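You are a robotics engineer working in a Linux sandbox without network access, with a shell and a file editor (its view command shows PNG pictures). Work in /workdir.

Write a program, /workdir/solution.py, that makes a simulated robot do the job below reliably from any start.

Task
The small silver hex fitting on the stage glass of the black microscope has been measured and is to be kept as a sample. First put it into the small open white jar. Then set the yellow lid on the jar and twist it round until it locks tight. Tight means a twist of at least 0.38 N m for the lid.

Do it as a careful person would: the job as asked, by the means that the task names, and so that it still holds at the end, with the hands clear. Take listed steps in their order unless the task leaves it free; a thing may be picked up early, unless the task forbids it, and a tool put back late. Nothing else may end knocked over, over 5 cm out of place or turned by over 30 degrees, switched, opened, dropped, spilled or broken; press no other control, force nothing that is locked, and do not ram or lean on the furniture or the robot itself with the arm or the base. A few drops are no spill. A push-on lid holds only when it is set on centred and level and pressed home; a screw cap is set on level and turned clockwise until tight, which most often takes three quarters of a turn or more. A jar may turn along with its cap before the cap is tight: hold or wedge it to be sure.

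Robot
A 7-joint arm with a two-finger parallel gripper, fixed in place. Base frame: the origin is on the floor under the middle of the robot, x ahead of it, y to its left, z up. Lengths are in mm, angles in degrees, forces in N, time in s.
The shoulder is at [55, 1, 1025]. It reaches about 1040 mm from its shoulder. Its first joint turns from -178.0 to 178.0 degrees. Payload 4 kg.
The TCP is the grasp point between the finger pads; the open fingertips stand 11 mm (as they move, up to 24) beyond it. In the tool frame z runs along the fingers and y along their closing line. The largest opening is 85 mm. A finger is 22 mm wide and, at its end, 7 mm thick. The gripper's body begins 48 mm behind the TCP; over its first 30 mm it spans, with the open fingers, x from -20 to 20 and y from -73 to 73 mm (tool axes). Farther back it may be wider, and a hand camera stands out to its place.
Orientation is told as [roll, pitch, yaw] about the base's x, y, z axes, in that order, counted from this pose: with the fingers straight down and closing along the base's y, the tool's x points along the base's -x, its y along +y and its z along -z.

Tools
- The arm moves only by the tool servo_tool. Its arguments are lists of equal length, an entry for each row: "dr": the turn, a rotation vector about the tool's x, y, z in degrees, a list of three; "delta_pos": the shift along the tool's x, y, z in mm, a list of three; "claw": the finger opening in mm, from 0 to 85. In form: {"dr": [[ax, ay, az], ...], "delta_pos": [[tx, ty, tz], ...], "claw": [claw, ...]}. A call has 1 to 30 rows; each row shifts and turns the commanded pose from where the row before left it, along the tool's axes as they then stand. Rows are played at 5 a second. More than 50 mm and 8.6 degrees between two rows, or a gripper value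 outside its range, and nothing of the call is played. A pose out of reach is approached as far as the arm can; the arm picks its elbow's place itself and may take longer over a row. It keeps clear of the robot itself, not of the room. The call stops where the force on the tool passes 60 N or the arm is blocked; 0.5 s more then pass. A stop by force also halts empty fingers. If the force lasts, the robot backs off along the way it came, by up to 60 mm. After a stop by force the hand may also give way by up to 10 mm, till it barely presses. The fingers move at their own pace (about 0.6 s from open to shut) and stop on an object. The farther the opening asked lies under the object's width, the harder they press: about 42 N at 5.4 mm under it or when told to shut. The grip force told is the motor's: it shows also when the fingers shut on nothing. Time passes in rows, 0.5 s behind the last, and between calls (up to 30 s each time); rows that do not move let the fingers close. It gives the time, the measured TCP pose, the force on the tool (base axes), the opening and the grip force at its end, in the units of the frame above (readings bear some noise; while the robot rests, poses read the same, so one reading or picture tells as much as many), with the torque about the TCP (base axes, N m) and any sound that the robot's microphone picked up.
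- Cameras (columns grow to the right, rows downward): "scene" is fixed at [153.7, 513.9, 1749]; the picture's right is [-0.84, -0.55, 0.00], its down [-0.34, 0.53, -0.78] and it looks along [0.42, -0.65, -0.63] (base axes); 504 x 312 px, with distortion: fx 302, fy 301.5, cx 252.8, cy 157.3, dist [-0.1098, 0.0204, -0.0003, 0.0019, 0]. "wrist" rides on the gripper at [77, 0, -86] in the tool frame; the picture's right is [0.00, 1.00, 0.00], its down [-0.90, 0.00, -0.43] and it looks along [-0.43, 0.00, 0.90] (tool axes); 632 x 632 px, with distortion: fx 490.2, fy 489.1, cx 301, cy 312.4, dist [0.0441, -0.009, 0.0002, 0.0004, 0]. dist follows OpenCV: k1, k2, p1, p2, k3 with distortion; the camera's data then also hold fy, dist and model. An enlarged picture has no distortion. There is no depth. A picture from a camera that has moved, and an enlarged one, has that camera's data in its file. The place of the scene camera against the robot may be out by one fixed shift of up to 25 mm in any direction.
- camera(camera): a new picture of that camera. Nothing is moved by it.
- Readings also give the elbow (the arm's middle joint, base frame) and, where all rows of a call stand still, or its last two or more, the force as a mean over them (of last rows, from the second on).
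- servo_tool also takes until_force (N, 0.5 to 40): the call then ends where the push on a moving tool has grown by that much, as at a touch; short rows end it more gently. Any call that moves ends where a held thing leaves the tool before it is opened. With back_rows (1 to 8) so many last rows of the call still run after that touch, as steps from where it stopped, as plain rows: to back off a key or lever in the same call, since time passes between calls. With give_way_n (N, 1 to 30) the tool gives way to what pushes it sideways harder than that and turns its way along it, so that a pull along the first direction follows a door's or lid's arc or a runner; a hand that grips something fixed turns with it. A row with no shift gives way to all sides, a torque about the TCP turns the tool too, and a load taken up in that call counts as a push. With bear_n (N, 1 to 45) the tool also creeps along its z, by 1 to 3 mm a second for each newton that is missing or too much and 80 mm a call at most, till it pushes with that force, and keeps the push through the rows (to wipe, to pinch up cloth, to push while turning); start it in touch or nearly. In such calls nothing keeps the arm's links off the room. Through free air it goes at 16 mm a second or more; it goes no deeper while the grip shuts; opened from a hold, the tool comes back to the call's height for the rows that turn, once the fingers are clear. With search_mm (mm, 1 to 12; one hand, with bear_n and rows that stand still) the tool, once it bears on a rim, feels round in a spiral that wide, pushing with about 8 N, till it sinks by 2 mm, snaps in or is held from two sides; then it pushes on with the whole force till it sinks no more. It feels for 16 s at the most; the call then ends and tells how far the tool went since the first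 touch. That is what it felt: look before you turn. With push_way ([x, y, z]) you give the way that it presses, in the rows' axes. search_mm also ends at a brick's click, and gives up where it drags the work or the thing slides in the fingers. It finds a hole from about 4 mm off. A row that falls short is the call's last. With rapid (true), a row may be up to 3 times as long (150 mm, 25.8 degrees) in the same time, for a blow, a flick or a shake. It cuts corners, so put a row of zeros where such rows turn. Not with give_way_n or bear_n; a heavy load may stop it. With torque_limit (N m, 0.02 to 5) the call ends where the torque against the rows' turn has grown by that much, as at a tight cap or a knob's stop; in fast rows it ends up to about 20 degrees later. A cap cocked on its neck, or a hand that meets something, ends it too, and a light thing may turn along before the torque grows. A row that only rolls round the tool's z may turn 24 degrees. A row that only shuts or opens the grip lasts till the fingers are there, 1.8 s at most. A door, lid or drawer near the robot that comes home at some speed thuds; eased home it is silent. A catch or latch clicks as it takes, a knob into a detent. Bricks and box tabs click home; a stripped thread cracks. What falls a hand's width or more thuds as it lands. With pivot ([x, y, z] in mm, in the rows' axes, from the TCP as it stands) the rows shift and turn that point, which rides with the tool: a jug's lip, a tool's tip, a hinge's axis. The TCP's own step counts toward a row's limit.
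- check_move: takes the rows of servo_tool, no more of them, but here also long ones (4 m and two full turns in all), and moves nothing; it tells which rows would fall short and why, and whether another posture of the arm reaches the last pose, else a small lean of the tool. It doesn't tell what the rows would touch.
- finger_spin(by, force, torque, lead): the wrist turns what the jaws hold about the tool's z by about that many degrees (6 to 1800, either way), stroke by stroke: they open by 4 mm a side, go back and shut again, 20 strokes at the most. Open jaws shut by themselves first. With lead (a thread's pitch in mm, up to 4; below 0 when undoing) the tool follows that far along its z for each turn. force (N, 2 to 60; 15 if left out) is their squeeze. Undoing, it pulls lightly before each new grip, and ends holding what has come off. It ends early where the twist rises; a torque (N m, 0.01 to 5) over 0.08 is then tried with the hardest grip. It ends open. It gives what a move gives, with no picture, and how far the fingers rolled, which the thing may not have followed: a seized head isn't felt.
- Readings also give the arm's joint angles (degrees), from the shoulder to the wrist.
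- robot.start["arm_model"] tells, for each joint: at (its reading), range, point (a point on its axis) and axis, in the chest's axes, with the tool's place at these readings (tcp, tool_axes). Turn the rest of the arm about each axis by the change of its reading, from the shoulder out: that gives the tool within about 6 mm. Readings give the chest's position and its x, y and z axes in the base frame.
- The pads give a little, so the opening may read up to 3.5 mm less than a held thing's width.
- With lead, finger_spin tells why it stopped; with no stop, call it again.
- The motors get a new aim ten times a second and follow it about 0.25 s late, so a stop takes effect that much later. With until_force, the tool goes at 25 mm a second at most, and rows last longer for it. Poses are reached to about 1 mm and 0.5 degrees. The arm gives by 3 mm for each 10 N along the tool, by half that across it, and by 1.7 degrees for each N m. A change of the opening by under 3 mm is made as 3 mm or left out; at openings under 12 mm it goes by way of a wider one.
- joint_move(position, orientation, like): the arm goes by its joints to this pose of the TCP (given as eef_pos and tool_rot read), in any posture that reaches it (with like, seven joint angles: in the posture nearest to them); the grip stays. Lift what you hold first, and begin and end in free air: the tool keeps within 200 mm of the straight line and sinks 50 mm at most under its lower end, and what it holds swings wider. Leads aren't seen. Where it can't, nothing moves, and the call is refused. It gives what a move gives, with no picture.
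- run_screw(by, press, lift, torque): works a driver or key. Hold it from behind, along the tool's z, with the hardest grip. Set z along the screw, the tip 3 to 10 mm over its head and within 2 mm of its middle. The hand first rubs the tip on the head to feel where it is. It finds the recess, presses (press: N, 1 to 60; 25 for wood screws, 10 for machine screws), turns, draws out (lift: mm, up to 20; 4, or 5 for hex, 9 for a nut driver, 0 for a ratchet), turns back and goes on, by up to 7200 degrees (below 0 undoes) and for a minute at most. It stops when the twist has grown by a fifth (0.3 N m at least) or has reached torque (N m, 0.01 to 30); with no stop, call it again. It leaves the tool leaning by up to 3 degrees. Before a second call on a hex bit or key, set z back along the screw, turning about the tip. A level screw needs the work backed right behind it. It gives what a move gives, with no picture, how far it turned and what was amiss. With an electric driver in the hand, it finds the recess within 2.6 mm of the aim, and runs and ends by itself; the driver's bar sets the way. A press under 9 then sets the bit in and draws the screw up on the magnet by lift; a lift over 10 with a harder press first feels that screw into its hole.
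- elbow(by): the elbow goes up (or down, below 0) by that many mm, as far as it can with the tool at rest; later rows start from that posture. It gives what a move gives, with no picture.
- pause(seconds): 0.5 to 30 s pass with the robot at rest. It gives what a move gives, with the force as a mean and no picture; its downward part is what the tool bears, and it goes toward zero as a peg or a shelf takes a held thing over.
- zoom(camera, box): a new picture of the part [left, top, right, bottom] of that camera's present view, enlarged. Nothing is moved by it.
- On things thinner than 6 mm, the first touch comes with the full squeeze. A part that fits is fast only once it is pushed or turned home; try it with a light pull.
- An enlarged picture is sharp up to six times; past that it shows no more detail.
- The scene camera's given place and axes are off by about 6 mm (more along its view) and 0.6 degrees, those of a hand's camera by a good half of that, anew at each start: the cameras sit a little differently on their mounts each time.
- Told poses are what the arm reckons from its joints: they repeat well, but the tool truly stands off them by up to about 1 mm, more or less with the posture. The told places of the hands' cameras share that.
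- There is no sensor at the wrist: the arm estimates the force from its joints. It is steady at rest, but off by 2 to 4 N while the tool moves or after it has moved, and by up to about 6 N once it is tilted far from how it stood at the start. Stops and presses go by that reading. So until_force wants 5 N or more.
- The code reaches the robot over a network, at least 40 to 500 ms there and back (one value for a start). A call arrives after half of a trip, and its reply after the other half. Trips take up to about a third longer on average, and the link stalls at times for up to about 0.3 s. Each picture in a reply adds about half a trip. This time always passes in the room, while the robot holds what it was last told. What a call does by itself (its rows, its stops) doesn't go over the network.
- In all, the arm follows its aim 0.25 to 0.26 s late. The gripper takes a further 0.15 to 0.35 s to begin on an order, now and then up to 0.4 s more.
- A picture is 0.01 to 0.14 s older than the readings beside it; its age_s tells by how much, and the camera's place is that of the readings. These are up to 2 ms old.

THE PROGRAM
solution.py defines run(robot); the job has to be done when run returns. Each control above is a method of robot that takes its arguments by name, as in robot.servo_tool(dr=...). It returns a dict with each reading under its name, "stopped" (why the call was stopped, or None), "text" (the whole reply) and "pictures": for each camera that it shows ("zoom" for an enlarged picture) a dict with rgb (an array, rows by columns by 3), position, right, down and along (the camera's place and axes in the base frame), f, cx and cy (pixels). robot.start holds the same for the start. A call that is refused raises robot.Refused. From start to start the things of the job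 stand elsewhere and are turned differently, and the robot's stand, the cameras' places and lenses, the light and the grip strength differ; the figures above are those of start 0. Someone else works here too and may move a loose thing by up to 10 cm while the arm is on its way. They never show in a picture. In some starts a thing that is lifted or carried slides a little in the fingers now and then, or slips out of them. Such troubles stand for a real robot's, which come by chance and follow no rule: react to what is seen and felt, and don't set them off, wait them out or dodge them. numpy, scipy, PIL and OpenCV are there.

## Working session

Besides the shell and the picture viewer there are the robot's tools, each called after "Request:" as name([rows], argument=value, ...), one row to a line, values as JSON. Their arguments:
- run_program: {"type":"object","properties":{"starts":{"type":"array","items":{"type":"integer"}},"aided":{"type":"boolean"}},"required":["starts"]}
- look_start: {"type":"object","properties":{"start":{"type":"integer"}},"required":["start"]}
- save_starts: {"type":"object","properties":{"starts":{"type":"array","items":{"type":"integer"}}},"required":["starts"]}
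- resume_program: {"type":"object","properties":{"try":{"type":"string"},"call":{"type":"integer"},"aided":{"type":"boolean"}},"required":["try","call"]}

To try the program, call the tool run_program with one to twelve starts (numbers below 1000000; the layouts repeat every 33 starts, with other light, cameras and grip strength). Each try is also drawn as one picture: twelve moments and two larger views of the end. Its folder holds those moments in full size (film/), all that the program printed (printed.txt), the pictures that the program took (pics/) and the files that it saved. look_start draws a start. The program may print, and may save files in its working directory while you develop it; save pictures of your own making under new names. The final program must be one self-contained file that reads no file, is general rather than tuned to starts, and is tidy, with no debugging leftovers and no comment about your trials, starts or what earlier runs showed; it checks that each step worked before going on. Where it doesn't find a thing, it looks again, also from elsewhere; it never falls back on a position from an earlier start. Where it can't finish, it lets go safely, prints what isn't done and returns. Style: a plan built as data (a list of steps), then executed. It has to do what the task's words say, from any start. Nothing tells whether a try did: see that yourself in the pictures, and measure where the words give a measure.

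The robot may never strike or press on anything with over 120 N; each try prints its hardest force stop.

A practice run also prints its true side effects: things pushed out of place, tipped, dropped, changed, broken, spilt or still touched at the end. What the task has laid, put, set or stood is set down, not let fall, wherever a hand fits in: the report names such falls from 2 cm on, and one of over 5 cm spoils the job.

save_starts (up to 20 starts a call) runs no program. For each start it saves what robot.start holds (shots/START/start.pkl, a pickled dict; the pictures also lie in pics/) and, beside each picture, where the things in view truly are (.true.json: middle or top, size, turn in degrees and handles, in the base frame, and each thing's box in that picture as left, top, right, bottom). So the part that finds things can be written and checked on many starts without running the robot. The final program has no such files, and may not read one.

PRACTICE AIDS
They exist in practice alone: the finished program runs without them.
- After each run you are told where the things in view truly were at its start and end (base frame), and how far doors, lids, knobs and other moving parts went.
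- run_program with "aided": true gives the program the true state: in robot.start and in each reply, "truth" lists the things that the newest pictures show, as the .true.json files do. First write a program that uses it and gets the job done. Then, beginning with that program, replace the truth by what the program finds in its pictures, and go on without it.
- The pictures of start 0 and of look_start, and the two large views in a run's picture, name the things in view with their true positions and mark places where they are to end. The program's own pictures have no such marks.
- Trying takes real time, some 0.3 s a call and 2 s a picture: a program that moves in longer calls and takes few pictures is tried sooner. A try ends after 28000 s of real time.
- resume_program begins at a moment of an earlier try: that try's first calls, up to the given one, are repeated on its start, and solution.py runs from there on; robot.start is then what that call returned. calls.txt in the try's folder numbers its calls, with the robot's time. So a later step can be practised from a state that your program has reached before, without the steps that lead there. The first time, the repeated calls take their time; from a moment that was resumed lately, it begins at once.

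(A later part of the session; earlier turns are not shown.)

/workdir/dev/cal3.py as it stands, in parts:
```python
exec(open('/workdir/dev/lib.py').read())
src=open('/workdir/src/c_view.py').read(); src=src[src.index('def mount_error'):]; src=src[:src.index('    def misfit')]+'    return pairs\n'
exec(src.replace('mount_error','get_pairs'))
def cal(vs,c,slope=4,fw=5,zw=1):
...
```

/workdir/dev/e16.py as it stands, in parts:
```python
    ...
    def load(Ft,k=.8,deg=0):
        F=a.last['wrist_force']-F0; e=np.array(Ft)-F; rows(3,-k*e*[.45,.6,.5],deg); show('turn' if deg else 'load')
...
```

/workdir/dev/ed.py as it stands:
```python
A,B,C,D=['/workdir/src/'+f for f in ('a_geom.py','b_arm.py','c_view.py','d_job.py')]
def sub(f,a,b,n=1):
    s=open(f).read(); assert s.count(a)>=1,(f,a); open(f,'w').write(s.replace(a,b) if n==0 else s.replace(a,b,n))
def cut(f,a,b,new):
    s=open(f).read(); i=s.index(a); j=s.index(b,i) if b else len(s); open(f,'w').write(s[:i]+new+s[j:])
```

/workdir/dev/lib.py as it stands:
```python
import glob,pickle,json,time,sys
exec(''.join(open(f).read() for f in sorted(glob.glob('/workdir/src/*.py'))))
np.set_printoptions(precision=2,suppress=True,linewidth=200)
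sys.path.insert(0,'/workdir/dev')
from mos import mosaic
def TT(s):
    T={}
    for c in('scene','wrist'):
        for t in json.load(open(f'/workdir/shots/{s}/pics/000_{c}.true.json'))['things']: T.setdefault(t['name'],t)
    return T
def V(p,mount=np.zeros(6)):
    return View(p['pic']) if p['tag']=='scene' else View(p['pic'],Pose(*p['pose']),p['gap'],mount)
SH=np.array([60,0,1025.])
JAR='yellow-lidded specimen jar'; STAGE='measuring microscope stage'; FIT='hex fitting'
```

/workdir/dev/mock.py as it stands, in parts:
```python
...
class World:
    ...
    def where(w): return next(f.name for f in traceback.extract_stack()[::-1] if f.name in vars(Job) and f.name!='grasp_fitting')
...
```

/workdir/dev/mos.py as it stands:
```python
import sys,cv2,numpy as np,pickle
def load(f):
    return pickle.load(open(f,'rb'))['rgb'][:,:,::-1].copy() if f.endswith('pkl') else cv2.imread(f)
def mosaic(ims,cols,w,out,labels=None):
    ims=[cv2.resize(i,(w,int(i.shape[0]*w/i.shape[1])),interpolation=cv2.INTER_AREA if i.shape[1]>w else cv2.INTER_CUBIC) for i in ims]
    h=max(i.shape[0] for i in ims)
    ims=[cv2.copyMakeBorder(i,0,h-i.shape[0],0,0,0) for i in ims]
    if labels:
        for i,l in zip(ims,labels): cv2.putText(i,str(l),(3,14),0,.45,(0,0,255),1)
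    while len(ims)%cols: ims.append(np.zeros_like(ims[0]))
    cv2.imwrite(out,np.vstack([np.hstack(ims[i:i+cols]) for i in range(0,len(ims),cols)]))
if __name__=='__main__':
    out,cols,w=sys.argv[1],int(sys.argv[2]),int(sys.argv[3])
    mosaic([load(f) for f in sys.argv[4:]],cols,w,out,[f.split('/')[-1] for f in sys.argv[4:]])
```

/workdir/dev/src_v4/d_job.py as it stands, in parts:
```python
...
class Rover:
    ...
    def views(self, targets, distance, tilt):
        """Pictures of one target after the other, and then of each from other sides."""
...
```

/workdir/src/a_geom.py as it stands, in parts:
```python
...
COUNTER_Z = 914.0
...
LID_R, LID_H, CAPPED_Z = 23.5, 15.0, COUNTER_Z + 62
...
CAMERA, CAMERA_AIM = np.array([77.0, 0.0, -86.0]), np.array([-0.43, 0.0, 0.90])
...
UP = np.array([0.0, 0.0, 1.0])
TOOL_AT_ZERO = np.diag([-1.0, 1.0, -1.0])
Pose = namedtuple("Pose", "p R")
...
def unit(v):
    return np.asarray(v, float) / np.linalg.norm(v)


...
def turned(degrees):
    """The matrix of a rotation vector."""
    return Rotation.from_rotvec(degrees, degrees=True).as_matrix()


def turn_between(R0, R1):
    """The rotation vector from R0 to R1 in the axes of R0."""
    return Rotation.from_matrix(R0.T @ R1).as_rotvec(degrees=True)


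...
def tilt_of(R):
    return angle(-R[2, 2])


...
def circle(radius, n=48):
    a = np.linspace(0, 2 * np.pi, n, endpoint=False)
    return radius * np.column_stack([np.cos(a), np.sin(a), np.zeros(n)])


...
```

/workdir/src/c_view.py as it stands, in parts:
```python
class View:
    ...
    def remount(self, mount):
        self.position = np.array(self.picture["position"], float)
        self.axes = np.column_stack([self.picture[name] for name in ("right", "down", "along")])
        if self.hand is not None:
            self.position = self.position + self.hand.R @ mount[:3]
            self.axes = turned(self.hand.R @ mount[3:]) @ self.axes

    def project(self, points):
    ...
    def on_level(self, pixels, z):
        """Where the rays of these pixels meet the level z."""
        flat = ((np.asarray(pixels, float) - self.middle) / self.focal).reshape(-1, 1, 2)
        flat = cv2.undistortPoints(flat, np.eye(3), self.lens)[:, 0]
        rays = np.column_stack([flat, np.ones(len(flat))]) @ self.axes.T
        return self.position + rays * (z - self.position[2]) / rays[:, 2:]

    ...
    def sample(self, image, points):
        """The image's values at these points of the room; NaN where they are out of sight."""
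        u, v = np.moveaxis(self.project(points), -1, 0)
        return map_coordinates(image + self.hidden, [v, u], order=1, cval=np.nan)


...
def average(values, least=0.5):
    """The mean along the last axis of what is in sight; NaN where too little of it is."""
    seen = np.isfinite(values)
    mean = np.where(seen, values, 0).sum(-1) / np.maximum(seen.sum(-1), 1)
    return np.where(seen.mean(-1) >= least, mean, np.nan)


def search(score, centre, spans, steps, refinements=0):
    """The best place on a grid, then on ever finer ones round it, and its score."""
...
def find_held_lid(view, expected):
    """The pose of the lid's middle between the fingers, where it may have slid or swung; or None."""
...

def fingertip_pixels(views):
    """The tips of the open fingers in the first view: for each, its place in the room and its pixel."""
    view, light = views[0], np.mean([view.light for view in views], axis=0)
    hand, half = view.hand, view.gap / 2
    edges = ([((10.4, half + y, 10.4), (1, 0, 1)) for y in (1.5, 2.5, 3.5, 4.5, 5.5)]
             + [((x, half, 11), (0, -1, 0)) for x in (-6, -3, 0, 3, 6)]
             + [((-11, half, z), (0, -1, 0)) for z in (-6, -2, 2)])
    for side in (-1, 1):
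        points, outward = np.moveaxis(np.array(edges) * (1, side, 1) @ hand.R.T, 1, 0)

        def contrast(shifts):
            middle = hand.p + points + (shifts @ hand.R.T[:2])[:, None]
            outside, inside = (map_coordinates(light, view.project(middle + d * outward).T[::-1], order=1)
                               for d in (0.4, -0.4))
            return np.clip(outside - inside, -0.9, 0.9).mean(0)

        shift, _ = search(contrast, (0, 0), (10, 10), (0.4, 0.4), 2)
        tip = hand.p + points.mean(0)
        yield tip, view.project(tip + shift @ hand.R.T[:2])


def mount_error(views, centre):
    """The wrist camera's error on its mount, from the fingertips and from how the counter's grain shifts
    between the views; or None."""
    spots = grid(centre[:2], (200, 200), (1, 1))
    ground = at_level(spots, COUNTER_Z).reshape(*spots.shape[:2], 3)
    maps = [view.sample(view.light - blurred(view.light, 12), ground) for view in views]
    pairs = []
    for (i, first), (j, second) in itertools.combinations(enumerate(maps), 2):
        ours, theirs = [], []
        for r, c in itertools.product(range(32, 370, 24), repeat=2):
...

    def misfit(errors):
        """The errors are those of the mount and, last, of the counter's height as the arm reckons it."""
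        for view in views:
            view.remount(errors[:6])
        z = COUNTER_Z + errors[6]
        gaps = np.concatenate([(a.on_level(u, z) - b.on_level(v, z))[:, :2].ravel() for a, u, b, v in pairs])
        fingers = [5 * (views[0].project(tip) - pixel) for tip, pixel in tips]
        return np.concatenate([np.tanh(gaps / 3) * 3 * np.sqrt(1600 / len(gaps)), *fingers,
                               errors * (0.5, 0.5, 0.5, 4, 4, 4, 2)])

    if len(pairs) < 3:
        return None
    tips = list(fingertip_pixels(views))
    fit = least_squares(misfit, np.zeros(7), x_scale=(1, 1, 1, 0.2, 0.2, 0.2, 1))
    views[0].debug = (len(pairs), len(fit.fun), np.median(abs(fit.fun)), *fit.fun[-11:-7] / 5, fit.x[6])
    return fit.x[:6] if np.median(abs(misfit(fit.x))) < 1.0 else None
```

```bash
cd /workdir && cat > dev/cal4.py <<'E'
exec(open('/workdir/dev/lib.py').read())
ims=[];L=[]
for n,tag in (('068_start2','survey'),('070_start2','survey'),('070_start2','rolled'),('070_start13','survey'),('070_start13','rolled'),('070_start8','rolled')):
    pics,_=pickle.load(open('/workdir/runs/'+n+'/pics.pkl','rb'))
    S=[p for p in pics if p['tag'].startswith(tag)][:5]; vs=[V(p) for p in S]; v=vs[0]
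    tips=list(fingertip_pixels(vs)); print(n,tag,[(px,px-v.project(t)) for t,px in tips],[round(x.gap,1) for x in vs])
    print('     cam in tool',[np.round(x.hand.R.T@(x.position-x.hand.p),1) for x in vs[:3]],np.round(turn_between(v.hand.R,v.axes),2))
    im=np.mean([p['pic']['rgb'] for p in S],0).astype(np.uint8)[:,:,::-1]
    for t,px in tips:
        u,w=px.astype(int); c=cv2.resize(np.clip(im[w-50:w+70,u-60:u+60]*1.8,0,255).astype(np.uint8),None,fx=3,fy=3)
        cv2.circle(c,(int((px[0]-u+60.5)*3),int((px[1]-w+50.5)*3)),3,(0,0,255),-1); ims.append(c); L.append(n[-9:]+tag[0])
mosaic(ims,6,280,'/workdir/pics/m.png',L)
E
python dev/cal4.py | sed -E 's/ +/ /g; s/array//g'; grep mount_error runs/070_start2/log.txt
```

```text
068_start2 survey [(([134.98, 430.95]), ([20.97, 4.78])), (([494.12, 429.05]), ([9.01, 3.36]))] [85.2, 85.2, 85.2, 85.2, 85.2]
 cam in tool [([ 76.4, 0.2, -86.1]), ([ 76.3, 0.2, -86. ]), ([ 76.3, -0.2, -86.2])] [-20.15 -20.02 88.41]
070_start2 survey [(([133.92, 422.43]), ([17.98, -4.55])), (([494.01, 427.76]), ([7.1 , 1.54]))] [85.2, 85.2, 85.2, 85.2, 85.2]
 cam in tool [([ 76.5, -0.2, -86.2]), ([ 76.4, 0.3, -86.3]), ([ 76.2, -0. , -86. ])] [-20.13 -19.97 88.46]
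070_start2 rolled [(([133.75, 421.06]), ([ 16.01, -10.15])), (([493.99, 429.27]), ([ 4.93, -1.78]))] [85.2, 85.2, 85.2, 85.2]
 cam in tool [([ 77.1, -0.3, -85.9]), ([ 76.6, -0.6, -85.7]), ([ 76.3, 0.3, -86. ])] [-19.87 -19.98 88.47]
070_start13 survey [(([124.88, 414.06]), ([ 9.35, -13.64])), (([470.66, 413.82]), ([-19.81, -13.51]))] [85.3, 85.3, 85.3, 85.3, 85.3]
 cam in tool [([ 76. , -0.6, -85.2]), ([ 75.8, 0.3, -85.1]), ([ 76.1, -0.1, -85. ])] [-20.13 -20. 88.4 ]
070_start13 rolled [(([122.2 , 401.92]), ([ 8.08, -30.81])), (([470.66, 414.47]), ([-18.39, -18.68]))] [85.3, 85.3, 85.3, 85.3]
 cam in tool [([ 76.9, 0.1, -84.8]), ([ 76.7, -0.7, -85.1]), ([ 75.8, -0.2, -84.7])] [-19.89 -20.03 88.37]
070_start8 rolled [(([129.63, 412.92]), ([ 15.57, -18.03])), (([489.95, 413.25]), ([ 4.76, -17.43]))] [85.2, 85.2, 85.2, 85.2]
 cam in tool [([ 77.2, 0.2, -85.8]), ([ 77.6, 0.2, -85.5]), ([ 77.6, -0. , -85.4])] [-20.04 -19.92 88.4 ]
    mount_error [ 1.9 -3.2 -2.5  0.2 -0.2 -0.5] [10.0, 1733.0, 0.53, -1.22, 0.7, -0.26, -1.83, -2.08] 0.8s
```

View /workdir/pics/m.png

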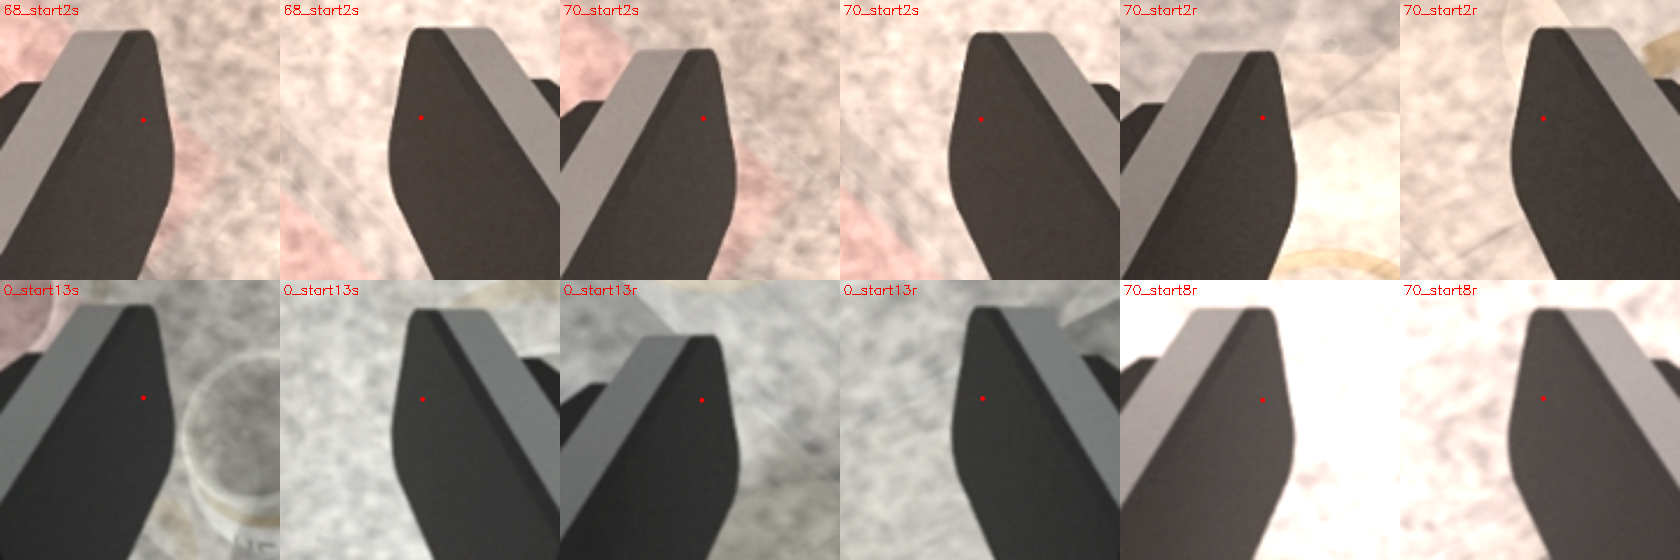

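```bash
cd /workdir && cat > dev/cal5.py <<'E'
exec(open('/workdir/dev/lib.py').read())
ims=[];L=[]
for n,tag in (('068_start2','survey'),('070_start13','survey')):
    pics,_=pickle.load(open('/workdir/runs/'+n+'/pics.pkl','rb'))
    S=[p for p in pics if p['tag'].startswith(tag)][:5]; vs=[V(p) for p in S]; v=vs[0]; half=v.gap/2
    tips=list(fingertip_pixels(vs))
    im=np.mean([p['pic']['rgb'] for p in S],0).astype(np.uint8)[:,:,::-1]
    P=np.array([(10.4,half+y,10.4) for y in (1.5,2.5,3.5,4.5,5.5)]+[(x,half,11) for x in (-9,-6,-3,0,3,6,9)]+[(-11,half,z) for z in (-22,-18,-14,-10,-6,-2,2,6)]+[(11,half+2,z) for z in (-22,-18,-14,-10,-6,-2,2,6)]+[(11,half+7,z) for z in (-10,-6,-2,2,6)])
    for side,(t,px) in zip((-1,1),tips):
        Q=v.hand.p+(P*(1,side,1))@v.hand.R.T
        sh=least_squares(lambda s: v.project(t+v.hand.R[:,:2]@s)-px,[0,0]).x
        u,w=px.astype(int); u0=u-(90 if side<0 else 30); w0=w-45; K=6
        c=cv2.resize(np.clip(im[w0:w0+150,u0:u0+120]*1.6,0,255).astype(np.uint8),None,fx=K,fy=K)
        for q in v.project(Q+v.hand.R[:,:2]@sh): cv2.circle(c,(int((q[0]-u0+.5)*K),int((q[1]-w0+.5)*K)),4,(0,0,255),-1)
        ims.append(c); L.append(n[-9:]+tag[0])
mosaic(ims,4,430,'/workdir/pics/m.png',L)
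E
python dev/cal5.py
```

```text
(no output)
```

View /workdir/pics/m.png

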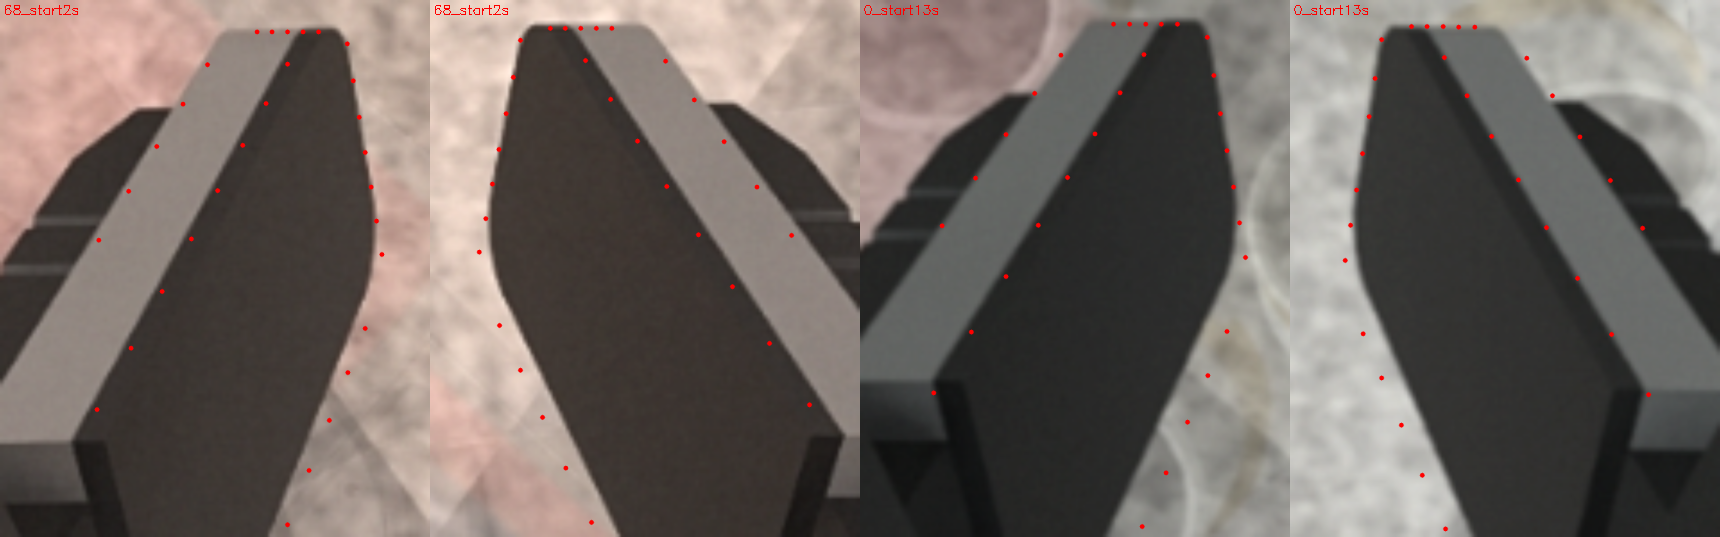

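```bash
cd /workdir && cat > dev/cal6.py <<'E'
exec(open('/workdir/dev/lib.py').read())
def con(view,light,edges,side):
    hand=view.hand; points,outward=np.moveaxis(np.array(edges)*(1,side,1)@hand.R.T,1,0)
    def contrast(shifts):
        middle=hand.p+points+(shifts@hand.R.T[:2])[:,None]
        o,i=(map_coordinates(np.exp(light),view.project(middle+d*outward).T[::-1],order=1) for d in (.3,-.3))
        return ((o-i)/(o+i).mean()).mean(0)
    return contrast
out=[]
for d in sorted(glob.glob('/workdir/runs/070*')+glob.glob('/workdir/runs/068*')):
    pics,_=pickle.load(open(d+'/pics.pkl','rb'))
    S=[p for p in pics if p['tag'][:6] in('survey','rolled')]; vs=[V(p) for p in S]; v=vs[0]; half=v.gap/2
    light=np.log(np.mean([np.exp(x.light) for x in vs],0)); row=[]
    for side in (-1,1):
        top=con(v,light,[((10.4,half+y,10.4),(1,0,1)) for y in (1,1.5,2,2.5,3.5,4.5,5.5)],side)
        tip=con(v,light,[((x,half,11),(0,-1,0)) for x in (-5,-3,0,3,6)],side)
        far=con(v,light,[((-9.5,half,z),(0,-1,0)) for z in (-14,-10,-6,-2,2)],side)
        dia=con(v,light,[((11,half+2.5,z),(0,1,0)) for z in (-14,-10,-6,-2,2,6)],side)
        s0,_=search(lambda s:top(s)+tip(s)+far(s)+dia(s),(0,0),(10,10),(.3,.3),1)
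        s,_=search(lambda s:top(s)+tip(s),s0,(1.5,1.5),(.1,.1),1)
        f,_=search(far,s,(3,0),(.05,1)); g,_=search(dia,s,(0,2),(1,.05))
        row+=[*s,f[0]-s[0],(g[1]-s[1])*side]
    out.append(row); print(d[-11:],np.array(row))
print(np.median(out,0))
E
python dev/cal6.py
```

```text
/068_start0 [ 1.13 -0.03 -0.25  0.05  1.13  1.5  -0.7  -0.1 ]
/068_start1 [-2.33  1.03 -0.45 -0.   -2.5   3.43 -0.55  0.2 ]
/068_start2 [-1.27  4.73  0.35 -0.15 -0.8   2.27  0.8   0.  ]
/068_start3 [ 0.77 -2.    0.6   0.1   0.7  -3.5   0.15 -0.3 ]
/068_start4 [-2.23  0.7  -0.25  0.05 -2.53  3.   -0.6   0.1 ]
/068_start5 [-5.43 -5.03 -2.05  0.65 -6.    6.57 -2.85  0.45]
070_start10 [-1.8   3.7  -0.2  -0.05 -0.93  3.7   0.25  0.  ]
070_start11 [-1.93 -0.67  0.2  -0.05 -2.3  -0.73 -0.25 -0.1 ]
070_start13 [ 4.17  2.83  2.05 -0.3   3.83 -5.2   1.55 -0.4 ]
/070_start2 [-1.07  4.3   0.4  -0.15 -0.67  1.87  0.6   0.  ]
/070_start8 [ 5.93  4.07  1.2  -0.25  5.6  -0.67  0.8  -0.35]
/070_start9 [-2.43 -2.07  0.2  -0.1  -2.9  -2.23  0.1  -0.05]
[-1.53  0.87  0.2  -0.05 -0.87  1.68  0.12 -0.02]
```

```bash
cd /workdir && python - <<'E'
exec(open('dev/ed.py').read())
cut(C,"def fingertip_pixels","def mount_error",'''def fingertip_pixels(views):
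    """The tips of the open fingers in the first view: their places in the room, and their pixels."""
    view, light = views[0], np.mean([view.light for view in views], axis=0)
    hand, half = view.hand, view.gap / 2
    edges = np.array([((10.4, half + y, 10.4), (1, 0, 1)) for y in (1, 1.5, 2, 3.5, 5)]
                     + [((x, half, 11), (0, -1, 0)) for x in range(-5, 8, 3)]
                     + [((-9.4, half, z), (0, -1, 0)) for z in range(-14, 3, 4)]
                     + [((11, half + 2.5, z), (0, 1, 0)) for z in range(-14, 3, 4)])
    points, to_light = np.moveaxis(np.vstack([edges, edges * (1, -1, 1)]), 1, 0)

    def pixels(points, errors):
        """Each row of errors is a shift of the fingers and their turn about the tool's z."""
        skew = np.radians(errors[:, None, 3:]) * np.cross(UP, points)
        return view.project(hand.p + (points + errors[:, None, :3] + skew) @ hand.R.T)

    def contrast(width):
        def score(errors):
            bright, dark = (map_coordinates(light, pixels(points + d * to_light, errors).T[::-1], order=1)
                            for d in (width, -width))
            return np.clip(bright - dark, -0.9, 0.9).mean(0)
        return score

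    error, _ = search(contrast(0.9), np.zeros(4), (14, 14, 18, 0), (1, 1, 1, 1))
    error, _ = search(contrast(0.3), error, (2, 1.2, 2.4, 2), (0.4, 0.3, 0.4, 0.4), 2)
    tips = np.array([(0, -half, 10), (0, half, 10)])
    view.debug = (*error, _)
    return hand.p + tips @ hand.R.T, pixels(tips, error[None])[0]


''')
sub(C,'''        fingers = [5 * (views[0].project(tip) - pixel) for tip, pixel in tips]
        return np.concatenate([np.tanh(gaps / 3) * 3 * np.sqrt(1600 / len(gaps)), *fingers,''','''        fingers = 5 * (views[0].project(tips) - pixels).ravel()
        return np.concatenate([np.tanh(gaps / 3) * 3 * np.sqrt(1600 / len(gaps)), fingers,''')
sub(C,"tips = list(fingertip_pixels(views))","tips, pixels = fingertip_pixels(views)")
E
cat > dev/cal7.py <<'E'
exec(open('/workdir/dev/lib.py').read())
src=open('/workdir/src/c_view.py').read(); src=src[src.index('def mount_error'):]; src=src[:src.index('    def misfit')]+'    return pairs\n'
exec(src.replace('mount_error','get_pairs'))
O=[]
for d in sorted(glob.glob('/workdir/runs/070*')):
    pics,_=pickle.load(open(d+'/pics.pkl','rb'))
    S=[p for p in pics if p['tag'].startswith('survey')][:5]; R=[p for p in pics if p['tag'].startswith('rolled')]
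    c=[x for p in S for x in p['finds'] if x[0]=='mount_error'][0][2][0]
    for Q in (S,R):
        vs=[V(p) for p in Q]; t=time.time(); fingertip_pixels(vs); print(d[-8:],np.array(vs[0].debug),round(time.time()-t,1))
    vs=[V(p) for p in S+R]; pairs=[(a,u[::3],b,v[::3]) for a,u,b,v in get_pairs(vs,c)]; tips,px=fingertip_pixels(vs)
    def mis(x):
        for k,v in enumerate(vs):
            g=min(k,5); v.remount(x[:6]); e=x[6+6*g:12+6*g]; v.position=v.position+e[:3]; v.axes=turned(e[3:])@v.axes
        g=np.concatenate([(a.on_level(u,COUNTER_Z)-b.on_level(v,COUNTER_Z))[:,:2].ravel() for a,u,b,v in pairs])
        return np.concatenate([np.tanh(g)*1.5,x[:6]*(.3,.3,.3,2,2,2),x[6:]*np.tile((1,1,1,8,8,8),6)])
    x=least_squares(mis,np.zeros(42)).x; v=vs[0]; v.remount(x[:6])
    off=[least_squares(lambda s: v.project(t+v.hand.R[:,:2]@s)-p,[0,0]).x for t,p in zip(tips,px)]
    print('   free',x[:6],'z',x[8::6].mean().round(1),'tips off',np.ravel(off)); O.append(np.ravel(off))
    vs=[V(p) for p in S]; print('   old ',mount_error(vs,c),np.array(vs[0].debug))
print(np.mean(O,0),np.std(O,0))
E
python dev/cal7.py
```

```text
_start10 [-1.42  3.77 -0.09 -0.58  0.78] 1.0
_start10 [-1.04  4.77  0.33 -0.53  0.7 ] 0.8
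   free [-0.23 -3.55 -0.01  0.08  0.07  0.48] z 0.0 tips off [-1.75 -0.65 -1.44 -0.62]
   old  [ 1.66 -3.04  0.57  0.18 -0.26  0.4 ] [  10.   1551.      0.37    0.29   -1.18    0.93    0.39   -0.53]
_start11 [-2.29 -0.8   0.22  0.13  0.83] 0.5
_start11 [-2.09  0.33  0.09  0.36  0.72] 0.5
   free [ 0.98 -0.03  1.05  0.14 -0.21 -0.28] z -0.0 tips off [-1.01 -0.26 -0.75 -1.1 ]
   old  [ 2.8   0.99  0.57  0.3  -0.45 -0.16] [  10.   1819.      0.3     0.3    -1.03    1.04    0.32   -0.65]
_start13 [-2.56 -1.3   9.96  0.27  0.75] 0.5
_start13 [-1.38 -0.97 10.51  0.18  0.75] 0.5
   free [-0.35  1.26 -7.97  0.19  0.13 -0.08] z 0.0 tips off [-1.02  0.56 -1.1  -1.19]
   old  [ 2.56  1.67 -9.29  0.28 -0.25 -0.11] [  10.   1597.      0.29   -0.37   -0.75    0.86   -0.47   -0.86]
0_start2 [-2.87  3.2   2.84 -0.36  0.78] 0.5
0_start2 [-2.    2.77  3.4  -0.53  0.83] 0.5
   free [ 0.45 -3.   -2.26 -0.17 -0.08  0.1 ] z 0.1 tips off [-2.32  0.58 -2.08  0.19]
   old  [ 3.   -2.84 -1.91 -0.19 -0.39  0.43] [  10.   1733.      0.55   -1.27   -0.31    0.32   -1.39   -2.5 ]
0_start8 [1.91 1.77 5.67 0.31 0.76] 0.8
0_start8 [1.82 2.43 5.13 0.49 0.69] 0.8
   free [-3.13 -1.52 -4.7   0.34 -0.2  -0.15] z 0.0 tips off [-1.08  0.01 -0.94 -0.57]
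   old  [-1.42 -1.19 -4.97  0.41 -0.42 -0.14] [  10.   1717.      0.23   -0.06   -0.7     0.66   -0.07   -1.02]
0_start9 [-2.87 -2.17  0.04  0.27  0.79] 0.7
0_start9 [-1.6  -2.17  0.64  0.13  0.68] 0.7
   free [ 0.84  1.38 -0.22 -0.15 -0.04 -0.27] z 0.0 tips off [-2.22 -0.24 -2.4  -0.02]
   old  [ 3.06  1.59  0.83 -0.09 -0.41 -0.29] [  10.   1647.      0.36   -0.72   -0.66    0.72   -0.92   -1.19]
[-1.57  0.   -1.45 -0.55] [0.56 0.45 0.6  0.51]
```

```bash
cd /workdir && cat > dev/cal8.py <<'E'
exec(open('/workdir/dev/lib.py').read())
for n in ('068_start2','068_start4','070_start9'):
    pics,_=pickle.load(open('/workdir/runs/'+n+'/pics.pkl','rb')); A=[]
    for p in pics:
        v=V(p); A.append([*(v.axes.T@(v.hand.p-v.position)),*turn_between(v.hand.R@np.column_stack([(0,1,0),np.cross(unit(CAMERA_AIM),(0,1,0)),unit(CAMERA_AIM)]),v.axes),tilt_of(v.hand.R)])
    A=np.array(A); print(n,A.mean(0),A.std(0),np.corrcoef(A.T)[-1,:6])
    st=pickle.load(open(f'/workdir/shots/{n.split("start")[1]}/start.pkl','rb')); p=st['pictures']['wrist']; ax=np.column_stack([p[k] for k in('right','down','along')]); print('  start',ax.T@(np.array(st['eef_pos'])-p['position']),p['position'],p['right'])
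print(A[:12])
E
python dev/cal8.py
```

```text
068_start2 [ -0.01  32.   110.6    0.02   0.02   0.07  26.98] [ 0.52  0.36  0.18  0.05  0.08  0.04 20.62] [-0.68 -0.34  0.34  0.16  0.81 -0.33]
  start [ -0.81  32.84 110.27] [ 293.2   41.  1215.1] [0.   1.   0.01]
068_start4 [  0.23  32.11 110.69   0.01   0.01   0.03  34.56] [ 0.23  0.26  0.16  0.03  0.05  0.04 22.62] [-0.15 -0.52  0.29 -0.06  0.63 -0.2 ]
  start [ -0.34  32.4  110.48] [ 294.5   34.1 1215.3] [0. 1. 0.]
070_start9 [  0.15  32.19 110.59   0.05   0.01   0.01  22.06] [ 0.35  0.37  0.19  0.04  0.05  0.05 25.18] [ 0.12 -0.62  0.45  0.53  0.56 -0.25]
  start [ -0.38  32.72 110.54] [ 414.8   73.1 1215.1] [ 0.  1. -0.]
[[  0.43  32.12 110.92   0.03  -0.02  -0.05  64.9 ]
 [  0.38  31.72 110.79   0.1    0.09   0.03  68.5 ]
 [  0.25  31.64 110.66   0.08   0.11   0.07  50.  ]
 [ -0.11  31.87 110.21   0.04   0.04  -0.03  35.2 ]
 [  0.58  32.29 110.49  -0.01   0.02   0.1   10.1 ]
 [  0.52  32.43 110.42  -0.05  -0.03   0.02  14.9 ]
 [ -0.45  31.92 110.62   0.04  -0.01   0.     0.1 ]
 [  0.2   33.05 110.65   0.03  -0.05  -0.01   0.14]
 [  0.36  32.29 110.57   0.02   0.02   0.08   0.28]
 [  0.05  32.01 110.36   0.02  -0.03   0.05   0.2 ]
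 [ -0.49  32.51 110.5    0.08  -0.05  -0.05   0.36]
 [ -0.19  32.25 110.47   0.05  -0.03   0.     0.2 ]]
```

```bash
cd /workdir && python - <<'E'
exec(open('dev/ed.py').read())
sub(C,'"""The tips of the open fingers in the first view: their places in the room, and their pixels."""','"""The tips of the open fingers, which show alike in all views: their places in the tool frame, and pixels."""')
sub(C,"((10.4, half + y, 10.4), (1, 0, 1)) for y in (1, 1.5, 2, 3.5, 5)","((9.2, half + y, 10), (1, 0, 1)) for y in (1, 1.5, 2, 3.5, 5)")
sub(C,"for x in range(-5, 8, 3)]","for x in range(-6, 7, 3)]")
sub(C,"((-9.4, half, z)","((-11, half, z)")
sub(C,"((11, half + 2.5, z)","((11, half + 2, z)")
sub(C,"return hand.p + tips @ hand.R.T, pixels(tips, error[None])[0]","return tips, pixels(tips, error[None])[0]")
sub(C,"fingers = 5 * (views[0].project(tips) - pixels).ravel()","fingers = 5 * np.mean([view.project(view.hand.p + tips @ view.hand.R.T) - pixels for view in views], 0).ravel()")
sub('/workdir/dev/cal7.py',"v=vs[0]; v.remount(x[:6])","[v.remount(x[:6]) for v in vs]")
sub('/workdir/dev/cal7.py',"lambda s: v.project(t+v.hand.R[:,:2]@s)-p","lambda s: np.mean([v.project(v.hand.p+v.hand.R@(t+(*s,0)))-p for v in vs],0)")
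E
python dev/cal7.py | grep -v ^_start
```

```text
   free [-0.23 -3.55 -0.01  0.08  0.07  0.48] z 0.0 tips off [-0.28  0.1  -0.02 -0.21]
   old  [ 0.12 -3.57 -0.05  0.07  0.    0.41] [  10.   1551.      0.25    0.45   -0.66    0.44    0.59   -0.02]
   free [ 0.98 -0.03  1.05  0.14 -0.21 -0.28] z -0.0 tips off [ 0.28  0.48  0.46 -0.51]
   old  [ 1.4   0.1  -0.11  0.17 -0.2  -0.24] [  10.   1819.      0.16    0.29   -0.4     0.41    0.31   -0.07]
   free [-0.35  1.26 -7.97  0.19  0.13 -0.08] z 0.0 tips off [ 0.88  1.11  0.89 -0.89]
   old  [  0.85   1.09 -10.21   0.17   0.05  -0.1 ] [  10.   1597.      0.13   -0.13   -0.11    0.21   -0.11   -0.27]
0_start2 [-1.78  3.17  3.07 -0.31  0.66] 0.7
0_start2 [-0.91  2.7   3.8  -0.49  0.73] 0.7
   free [ 0.45 -3.   -2.26 -0.17 -0.08  0.1 ] z 0.1 tips off [-0.51  0.74 -0.23 -0.16]
   old  [ 1.56 -2.91 -2.86 -0.2  -0.13  0.43] [  10.   1733.      0.45   -1.01    0.1    -0.15   -0.97   -1.98]
0_start8 [3.36 1.8  5.64 0.31 0.6 ] 0.8
0_start8 [3.09 2.43 5.18 0.31 0.55] 0.8
   free [-3.13 -1.52 -4.7   0.34 -0.2  -0.15] z 0.0 tips off [ 0.26  0.12  0.34 -0.22]
   old  [-3.2  -1.3  -5.33  0.37 -0.13 -0.11] [  10.   1717.      0.12    0.24   -0.23    0.24    0.24   -0.43]
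0_start9 [-1.29 -2.1   0.07  0.36  0.63] 0.6
0_start9 [-0.47 -2.2   0.91  0.18  0.54] 0.5
   free [ 0.84  1.38 -0.22 -0.15 -0.04 -0.27] z 0.0 tips off [ 0.21  0.08  0.04 -0.04]
   old  [ 0.99  1.41 -0.27 -0.11 -0.04 -0.32] [  10.   1647.      0.13   -0.22   -0.06    0.1    -0.33   -0.32]
[ 0.14  0.44  0.25 -0.34] [0.44 0.38 0.37 0.29]
```

```bash
cd /workdir && cat > dev/cal9.py <<'E'
exec(open('/workdir/dev/lib.py').read())
src=open('/workdir/src/c_view.py').read(); src=src[src.index('def fingertip_pixels'):src.index('def mount_error')]
VS=[]
for d in sorted(glob.glob('/workdir/runs/070*')):
    pics,_=pickle.load(open(d+'/pics.pkl','rb')); VS.append([V(p) for p in pics if p['tag'].startswith('survey')][:5])
for top,dia in ((9.2,2),(9.2,2.3),(9.2,2.6),(8.8,2.3),(9.6,2.3),(8.8,2.6),(8.4,2.5)):
    exec(src.replace('(9.2, half',f'({top}, half').replace('half + 2, z',f'half + {dia}, z')); S=[]
    for vs in VS: fingertip_pixels(vs); S.append(vs[0].debug)
    print(top,dia,np.mean(S,0))
E
python dev/cal9.py
```

```text
9.2 2 [-0.34  0.76  3.19  0.04  0.63]
9.2 2.3 [-0.21  0.73  3.03 -0.13  0.6 ]
9.2 2.6 [-0.03  0.74  3.05  0.02  0.6 ]
8.8 2.3 [-0.08  0.72  3.16 -0.15  0.59]
9.6 2.3 [-0.38  0.75  2.93 -0.11  0.59]
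8.8 2.6 [0.11 0.74 3.14 0.01 0.59]
8.4 2.5 [0.26 0.75 3.31 0.05 0.56]
```

```bash
cd /workdir && sed -i 's/^for top,dia in .*/for top,dia in ((9.2,1.7),(9.2,1.4),(9.2,1.1),(8.8,1.4),(9.6,1.4),(9.6,1.1),(10,1.3)):/' dev/cal9.py && python dev/cal9.py
```

```text
9.2 1.7 [-0.32  0.74  3.17  0.01  0.74]
9.2 1.4 [-0.07  0.74  3.06  0.04  0.78]
9.2 1.1 [ 0.2   0.73  2.92 -0.01  0.75]
8.8 1.4 [-0.01  0.74  3.25  0.01  0.77]
9.6 1.4 [-0.13  0.74  2.86 -0.01  0.77]
9.6 1.1 [0.09 0.74 2.69 0.02 0.71]
10 1.3 [-0.18  0.76  2.58  0.07  0.68]
```

```bash
cd /workdir && python - <<'E'
exec(open('dev/ed.py').read())
sub(C,"((11, half + 2, z)","((11, half + 1.4, z)")
sub(C,"hand, half = view.hand, view.gap / 2\n","hand, half = view.hand, view.gap / 2 - 0.3\n")
E
python dev/cal7.py | tail -1; python dev/acc2.py "[(5,2)]" 066 067 068 070
```

```text
[ 0.3   0.07  0.41 -0.01] [0.41 0.38 0.39 0.32]
5 2 mean [-0.35  0.28 -0.47 -0.08 -1.13 -0.26] sd [0.66 0.8  0.45 0.51 1.13 0.8 ] res [-0.01  0.2  -0.2  -0.03 -0.4 ] [0.48 0.33 0.32 0.54 0.73]
```

```bash
cd /workdir && python - <<'E'
exec(open('dev/ed.py').read())
sub(C,"((11, half + 1.4, z)","((10.7, half + 1.6, z)")
sub(C,"((-11, half, z)","((-10.7, half, z)")
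sub(C,"((9.2, half + y, 10)","((9.5, half + y, 10)")
E
python dev/cal7.py | tail -3; python dev/acc2.py "[(5,2)]" 066 067 068 070
cat > dev/hl.py <<'E'
exec(open('/workdir/dev/lib.py').read())
from multiprocessing import Pool
def load(d):
    pics,_=pickle.load(open(d+'/pics.pkl','rb'))
    S=[p for p in pics if p['tag'].startswith('survey')][:5]
    f=[x for p in S for x in p['finds'] if x[0]=='mount_error']
    if not f: return [],None
    return pics,mount_error([V(p) for p in S],f[0][2][0])
def mounts(runs):
    D=sorted(sum((glob.glob(f'/workdir/runs/{n}_start*') for n in runs),[])); M={}
    try: M=pickle.load(open('/workdir/dev/mounts.pkl','rb'))
    except Exception: pass
    for d in D:
        if d not in M: M[d]=load(d)[1]
    pickle.dump(M,open('/workdir/dev/mounts.pkl','wb'))
    return [(d,M[d]) for d in D if M[d] is not None]
E
cat > dev/hl2.py <<'E'
exec(open('/workdir/dev/hl.py').read())
if len(sys.argv)>1: exec(open(sys.argv[1]).read())
def one(a):
    d,m=a; pics,_=pickle.load(open(d+'/pics.pkl','rb')); out=[]
    for i,p in enumerate(pics):
        if not any(f[0]=='find_held_lid' for f in p['finds']) or not p['truth']: continue
        T={t['name']:t for t in p['truth']}
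        if 'lid' not in T: continue
        v=V(p,m); h=v.hand; exp=Pose(h.p+h.R[:,2]*15,h.R@TOOL_AT_ZERO); r=find_held_lid(v,exp)
        tr=h.R.T@(np.array(T['lid']['centre'])-exp.p)
        out.append(f"{d[-10:]} {i} true {tr.round(0)} t{T['lid']['tilt']}/{tilt_of(h.R):.0f} est "+('None' if r is None else f"{(h.R.T@(r.p-exp.p)).round(1)[[0,2]]} sw {turn_between(exp.R,r.R)[1]:.0f}")+f" {v.debug[0]:.2f}")
    return out
with Pool(2) as P: print('\n'.join(sum(P.map(one,mounts(['064','065','066','068'])),[])))
E
python dev/hl2.py | sed -E 's/ +/ /g'
```

```text
   free [ 0.84  1.38 -0.22 -0.15 -0.04 -0.27] z 0.0 tips off [-0.1  -0.3  -0.14  0.26]
   old  [ 0.6   1.47  0.47 -0.11 -0.04 -0.29] [  10.   1647.      0.12   -0.12   -0.06    0.07   -0.24   -0.3 ]
[0.06 0.   0.2  0.05] [0.42 0.37 0.37 0.33]
5 2 mean [-0.26  0.26 -0.42 -0.11 -0.97 -0.3 ] sd [0.64 0.79 0.42 0.5  1.15 0.85] res [-0.04  0.14 -0.16 -0.06 -0.46] [0.47 0.34 0.32 0.52 0.72]
065_start0 17 true [ 0. 0. -0.] t0/0 est [-1.2 1.2] sw 0 0.49
065_start0 18 true [ 0. -0. -1.] t0/0 est [-1. 1.] sw 0 0.45
066_start1 31 true [ 0. 0. -1.] t0/0 est [-0.8 1.2] sw 0 0.45
066_start1 32 true [-0. -0. -2.] t0/0 est [-1.2 1.2] sw 0 0.39
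066_start7 15 true [-1. 0. -1.] t0/0 est [-2.2 0.6] sw 0 0.41
066_start7 16 true [-2. -0. -1.] t0/0 est [-1.8 0.2] sw 0 0.41
066_start7 17 true [-1. 0. -1.] t0/0 est [-1.8 0.2] sw 0 0.38
068_start0 17 true [ 0. -0. -0.] t0/0 est [-2.4 2. ] sw 0 0.58
068_start0 18 true [-0. -0. 1.] t0/0 est [-2.4 2. ] sw 0 0.59
068_start1 19 true [-2. 0. 1.] t0/0 est [-2.2 3. ] sw 2 0.45
068_start1 20 true [-2. -1. 1.] t0/0 est [-2.6 4. ] sw 0 0.40
068_start2 24 true [-3. 1. 0.] t0/0 est [-3.4 5.2] sw 0 0.31
068_start2 25 true [-2. 1. -0.] t2/2 est [-3.4 4.8] sw 0 0.32
068_start2 26 true [-3. 1. -0.] t3/4 est [-2.6 3.6] sw 0 0.44
068_start2 27 true [-3. 0. -0.] t3/4 est [-2.6 3.6] sw 0 0.34
068_start2 28 true [-3. 1. 0.] t2/4 est [-2.6 4. ] sw 0 0.40
068_start2 29 true [-3. 1. 0.] t2/4 est [-2.2 3.2] sw 0 0.36
068_start2 30 true [-3. 1. -0.] t3/6 est [-2.4 3.4] sw 0 0.37
068_start2 31 true [-3. 0. 0.] t3/6 est [-2.2 2.6] sw 0 0.30
068_start2 32 true [-3. 1. -2.] t3/6 est [-2.4 0.8] sw 0 0.33
068_start2 33 true [-3. 1. -2.] t3/6 est [-2.2 1. ] sw 0 0.38
068_start3 14 true [-2. 0. 0.] t0/0 est [-2.6 3. ] sw 0 0.35
068_start3 15 true [-1. 0. 0.] t0/0 est [-3. 3.4] sw 0 0.33
068_start4 22 true [-1. 0. 0.] t0/0 est [-2.2 2.6] sw 0 0.42
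068_start4 23 true [-1. -0. -0.] t0/0 est [-2.4 3.4] sw 0 0.44
068_start5 20 true [-0. -0. 0.] t0/0 est [-1.8 2.4] sw 0 0.44
068_start5 21 true [-0. 0. 0.] t0/0 est [-1.8 2.8] sw 0 0.46
```

```bash
cd /workdir && cat > dev/hl3.py <<'E'
exec(open('/workdir/dev/hl.py').read())
def lid_outline(view, middles, axis, width):
    across = unit(np.cross(axis, view.axes[:, 0]))
    out = circle(1.0, 48) @ np.array([across, np.cross(axis, across), axis])
    facing = (out @ (view.position - middles.mean(0)) > LID_R)[:, None]
    edge = middles[:, None] + np.where(facing, RB * out - LID_H / 2 * axis, RT * out + LID_H / 2 * axis)
    inside, outside = (view.sample(view.yellow, edge + out * d) for d in (-width, width))
    return average(np.clip(inside - outside, -0.7, 0.7), 0.35)
DATA=[]
for d,m in mounts(['064','065','066','068']):
    pics,_=pickle.load(open(d+'/pics.pkl','rb')); k=0
    for i,p in enumerate(pics):
        T={t['name']:t for t in p['truth'] or []}
        if any(f[0]=='find_held_lid' for f in p['finds']) and 'lid' in T and k<2: k+=1; DATA.append((p,m,np.array(T['lid']['centre'])))
def one(a):
    global RB,RT
    RB,RT,mode=a; E=[]
    for p,m,c in DATA:
        v=V(p,m); h=v.hand; exp=Pose(h.p+h.R[:,2]*15,h.R@TOOL_AT_ZERO)
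        if mode:
            rgb=p['pic']['rgb'].astype(np.float32); y=rgb[...,1]-rgb[...,2]*np.median((rgb[...,1]+10)/(rgb[...,2]+10)); v.yellow=np.minimum(y/70,mode)
        r=find_held_lid(v,exp); E.append([*(h.R.T@(r.p-c))[[0,2]],turn_between(exp.R,r.R)[1],v.debug[0]] if r else [np.nan]*4)
    return a,np.nanmean(E,0),np.nanstd(E,0),np.nanmin(E,0)[3]
with Pool(2) as P:
    for r in P.map(one,[(23.5,23.5,0),(23.5,22.5,0),(23,22.5,0),(23.5,23.5,9),(23.5,22.8,9),(23.2,23.2,9),(23.5,23.5,.5),(23.5,22.8,.5)]): print(*r)
E
python dev/hl3.py
```

```text
(23.5, 23.5, 0) [-1.2   2.49  0.11  0.43] [0.64 1.12 0.46 0.07] 0.3130156200706807
(23.5, 22.5, 0) [-0.35  0.65  0.11  0.44] [0.65 1.02 0.46 0.07] 0.32779515336199505
(23, 22.5, 0) [ 0.66 -0.26  0.11  0.45] [0.63 1.09 0.46 0.08] 0.3300828774214257
(23.5, 23.5, 9) [-0.91  2.14  0.11  0.49] [0.65 1.05 0.46 0.08] 0.3898457699504097
(23.5, 22.8, 9) [-0.4   0.96  0.11  0.51] [0.67 0.97 0.46 0.08] 0.40407678400328323
(23.2, 23.2, 9) [-0.1   1.14  0.11  0.51] [0.57 1.04 0.46 0.08] 0.3982537145088117
(23.5, 23.5, 0.5) [-0.46  1.52  0.    0.38] [0.64 1.   0.   0.05] 0.2837692588440973
(23.5, 22.8, 0.5) [0.03 0.37 0.   0.39] [0.67 1.03 0.   0.05] 0.28215162073424027
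```

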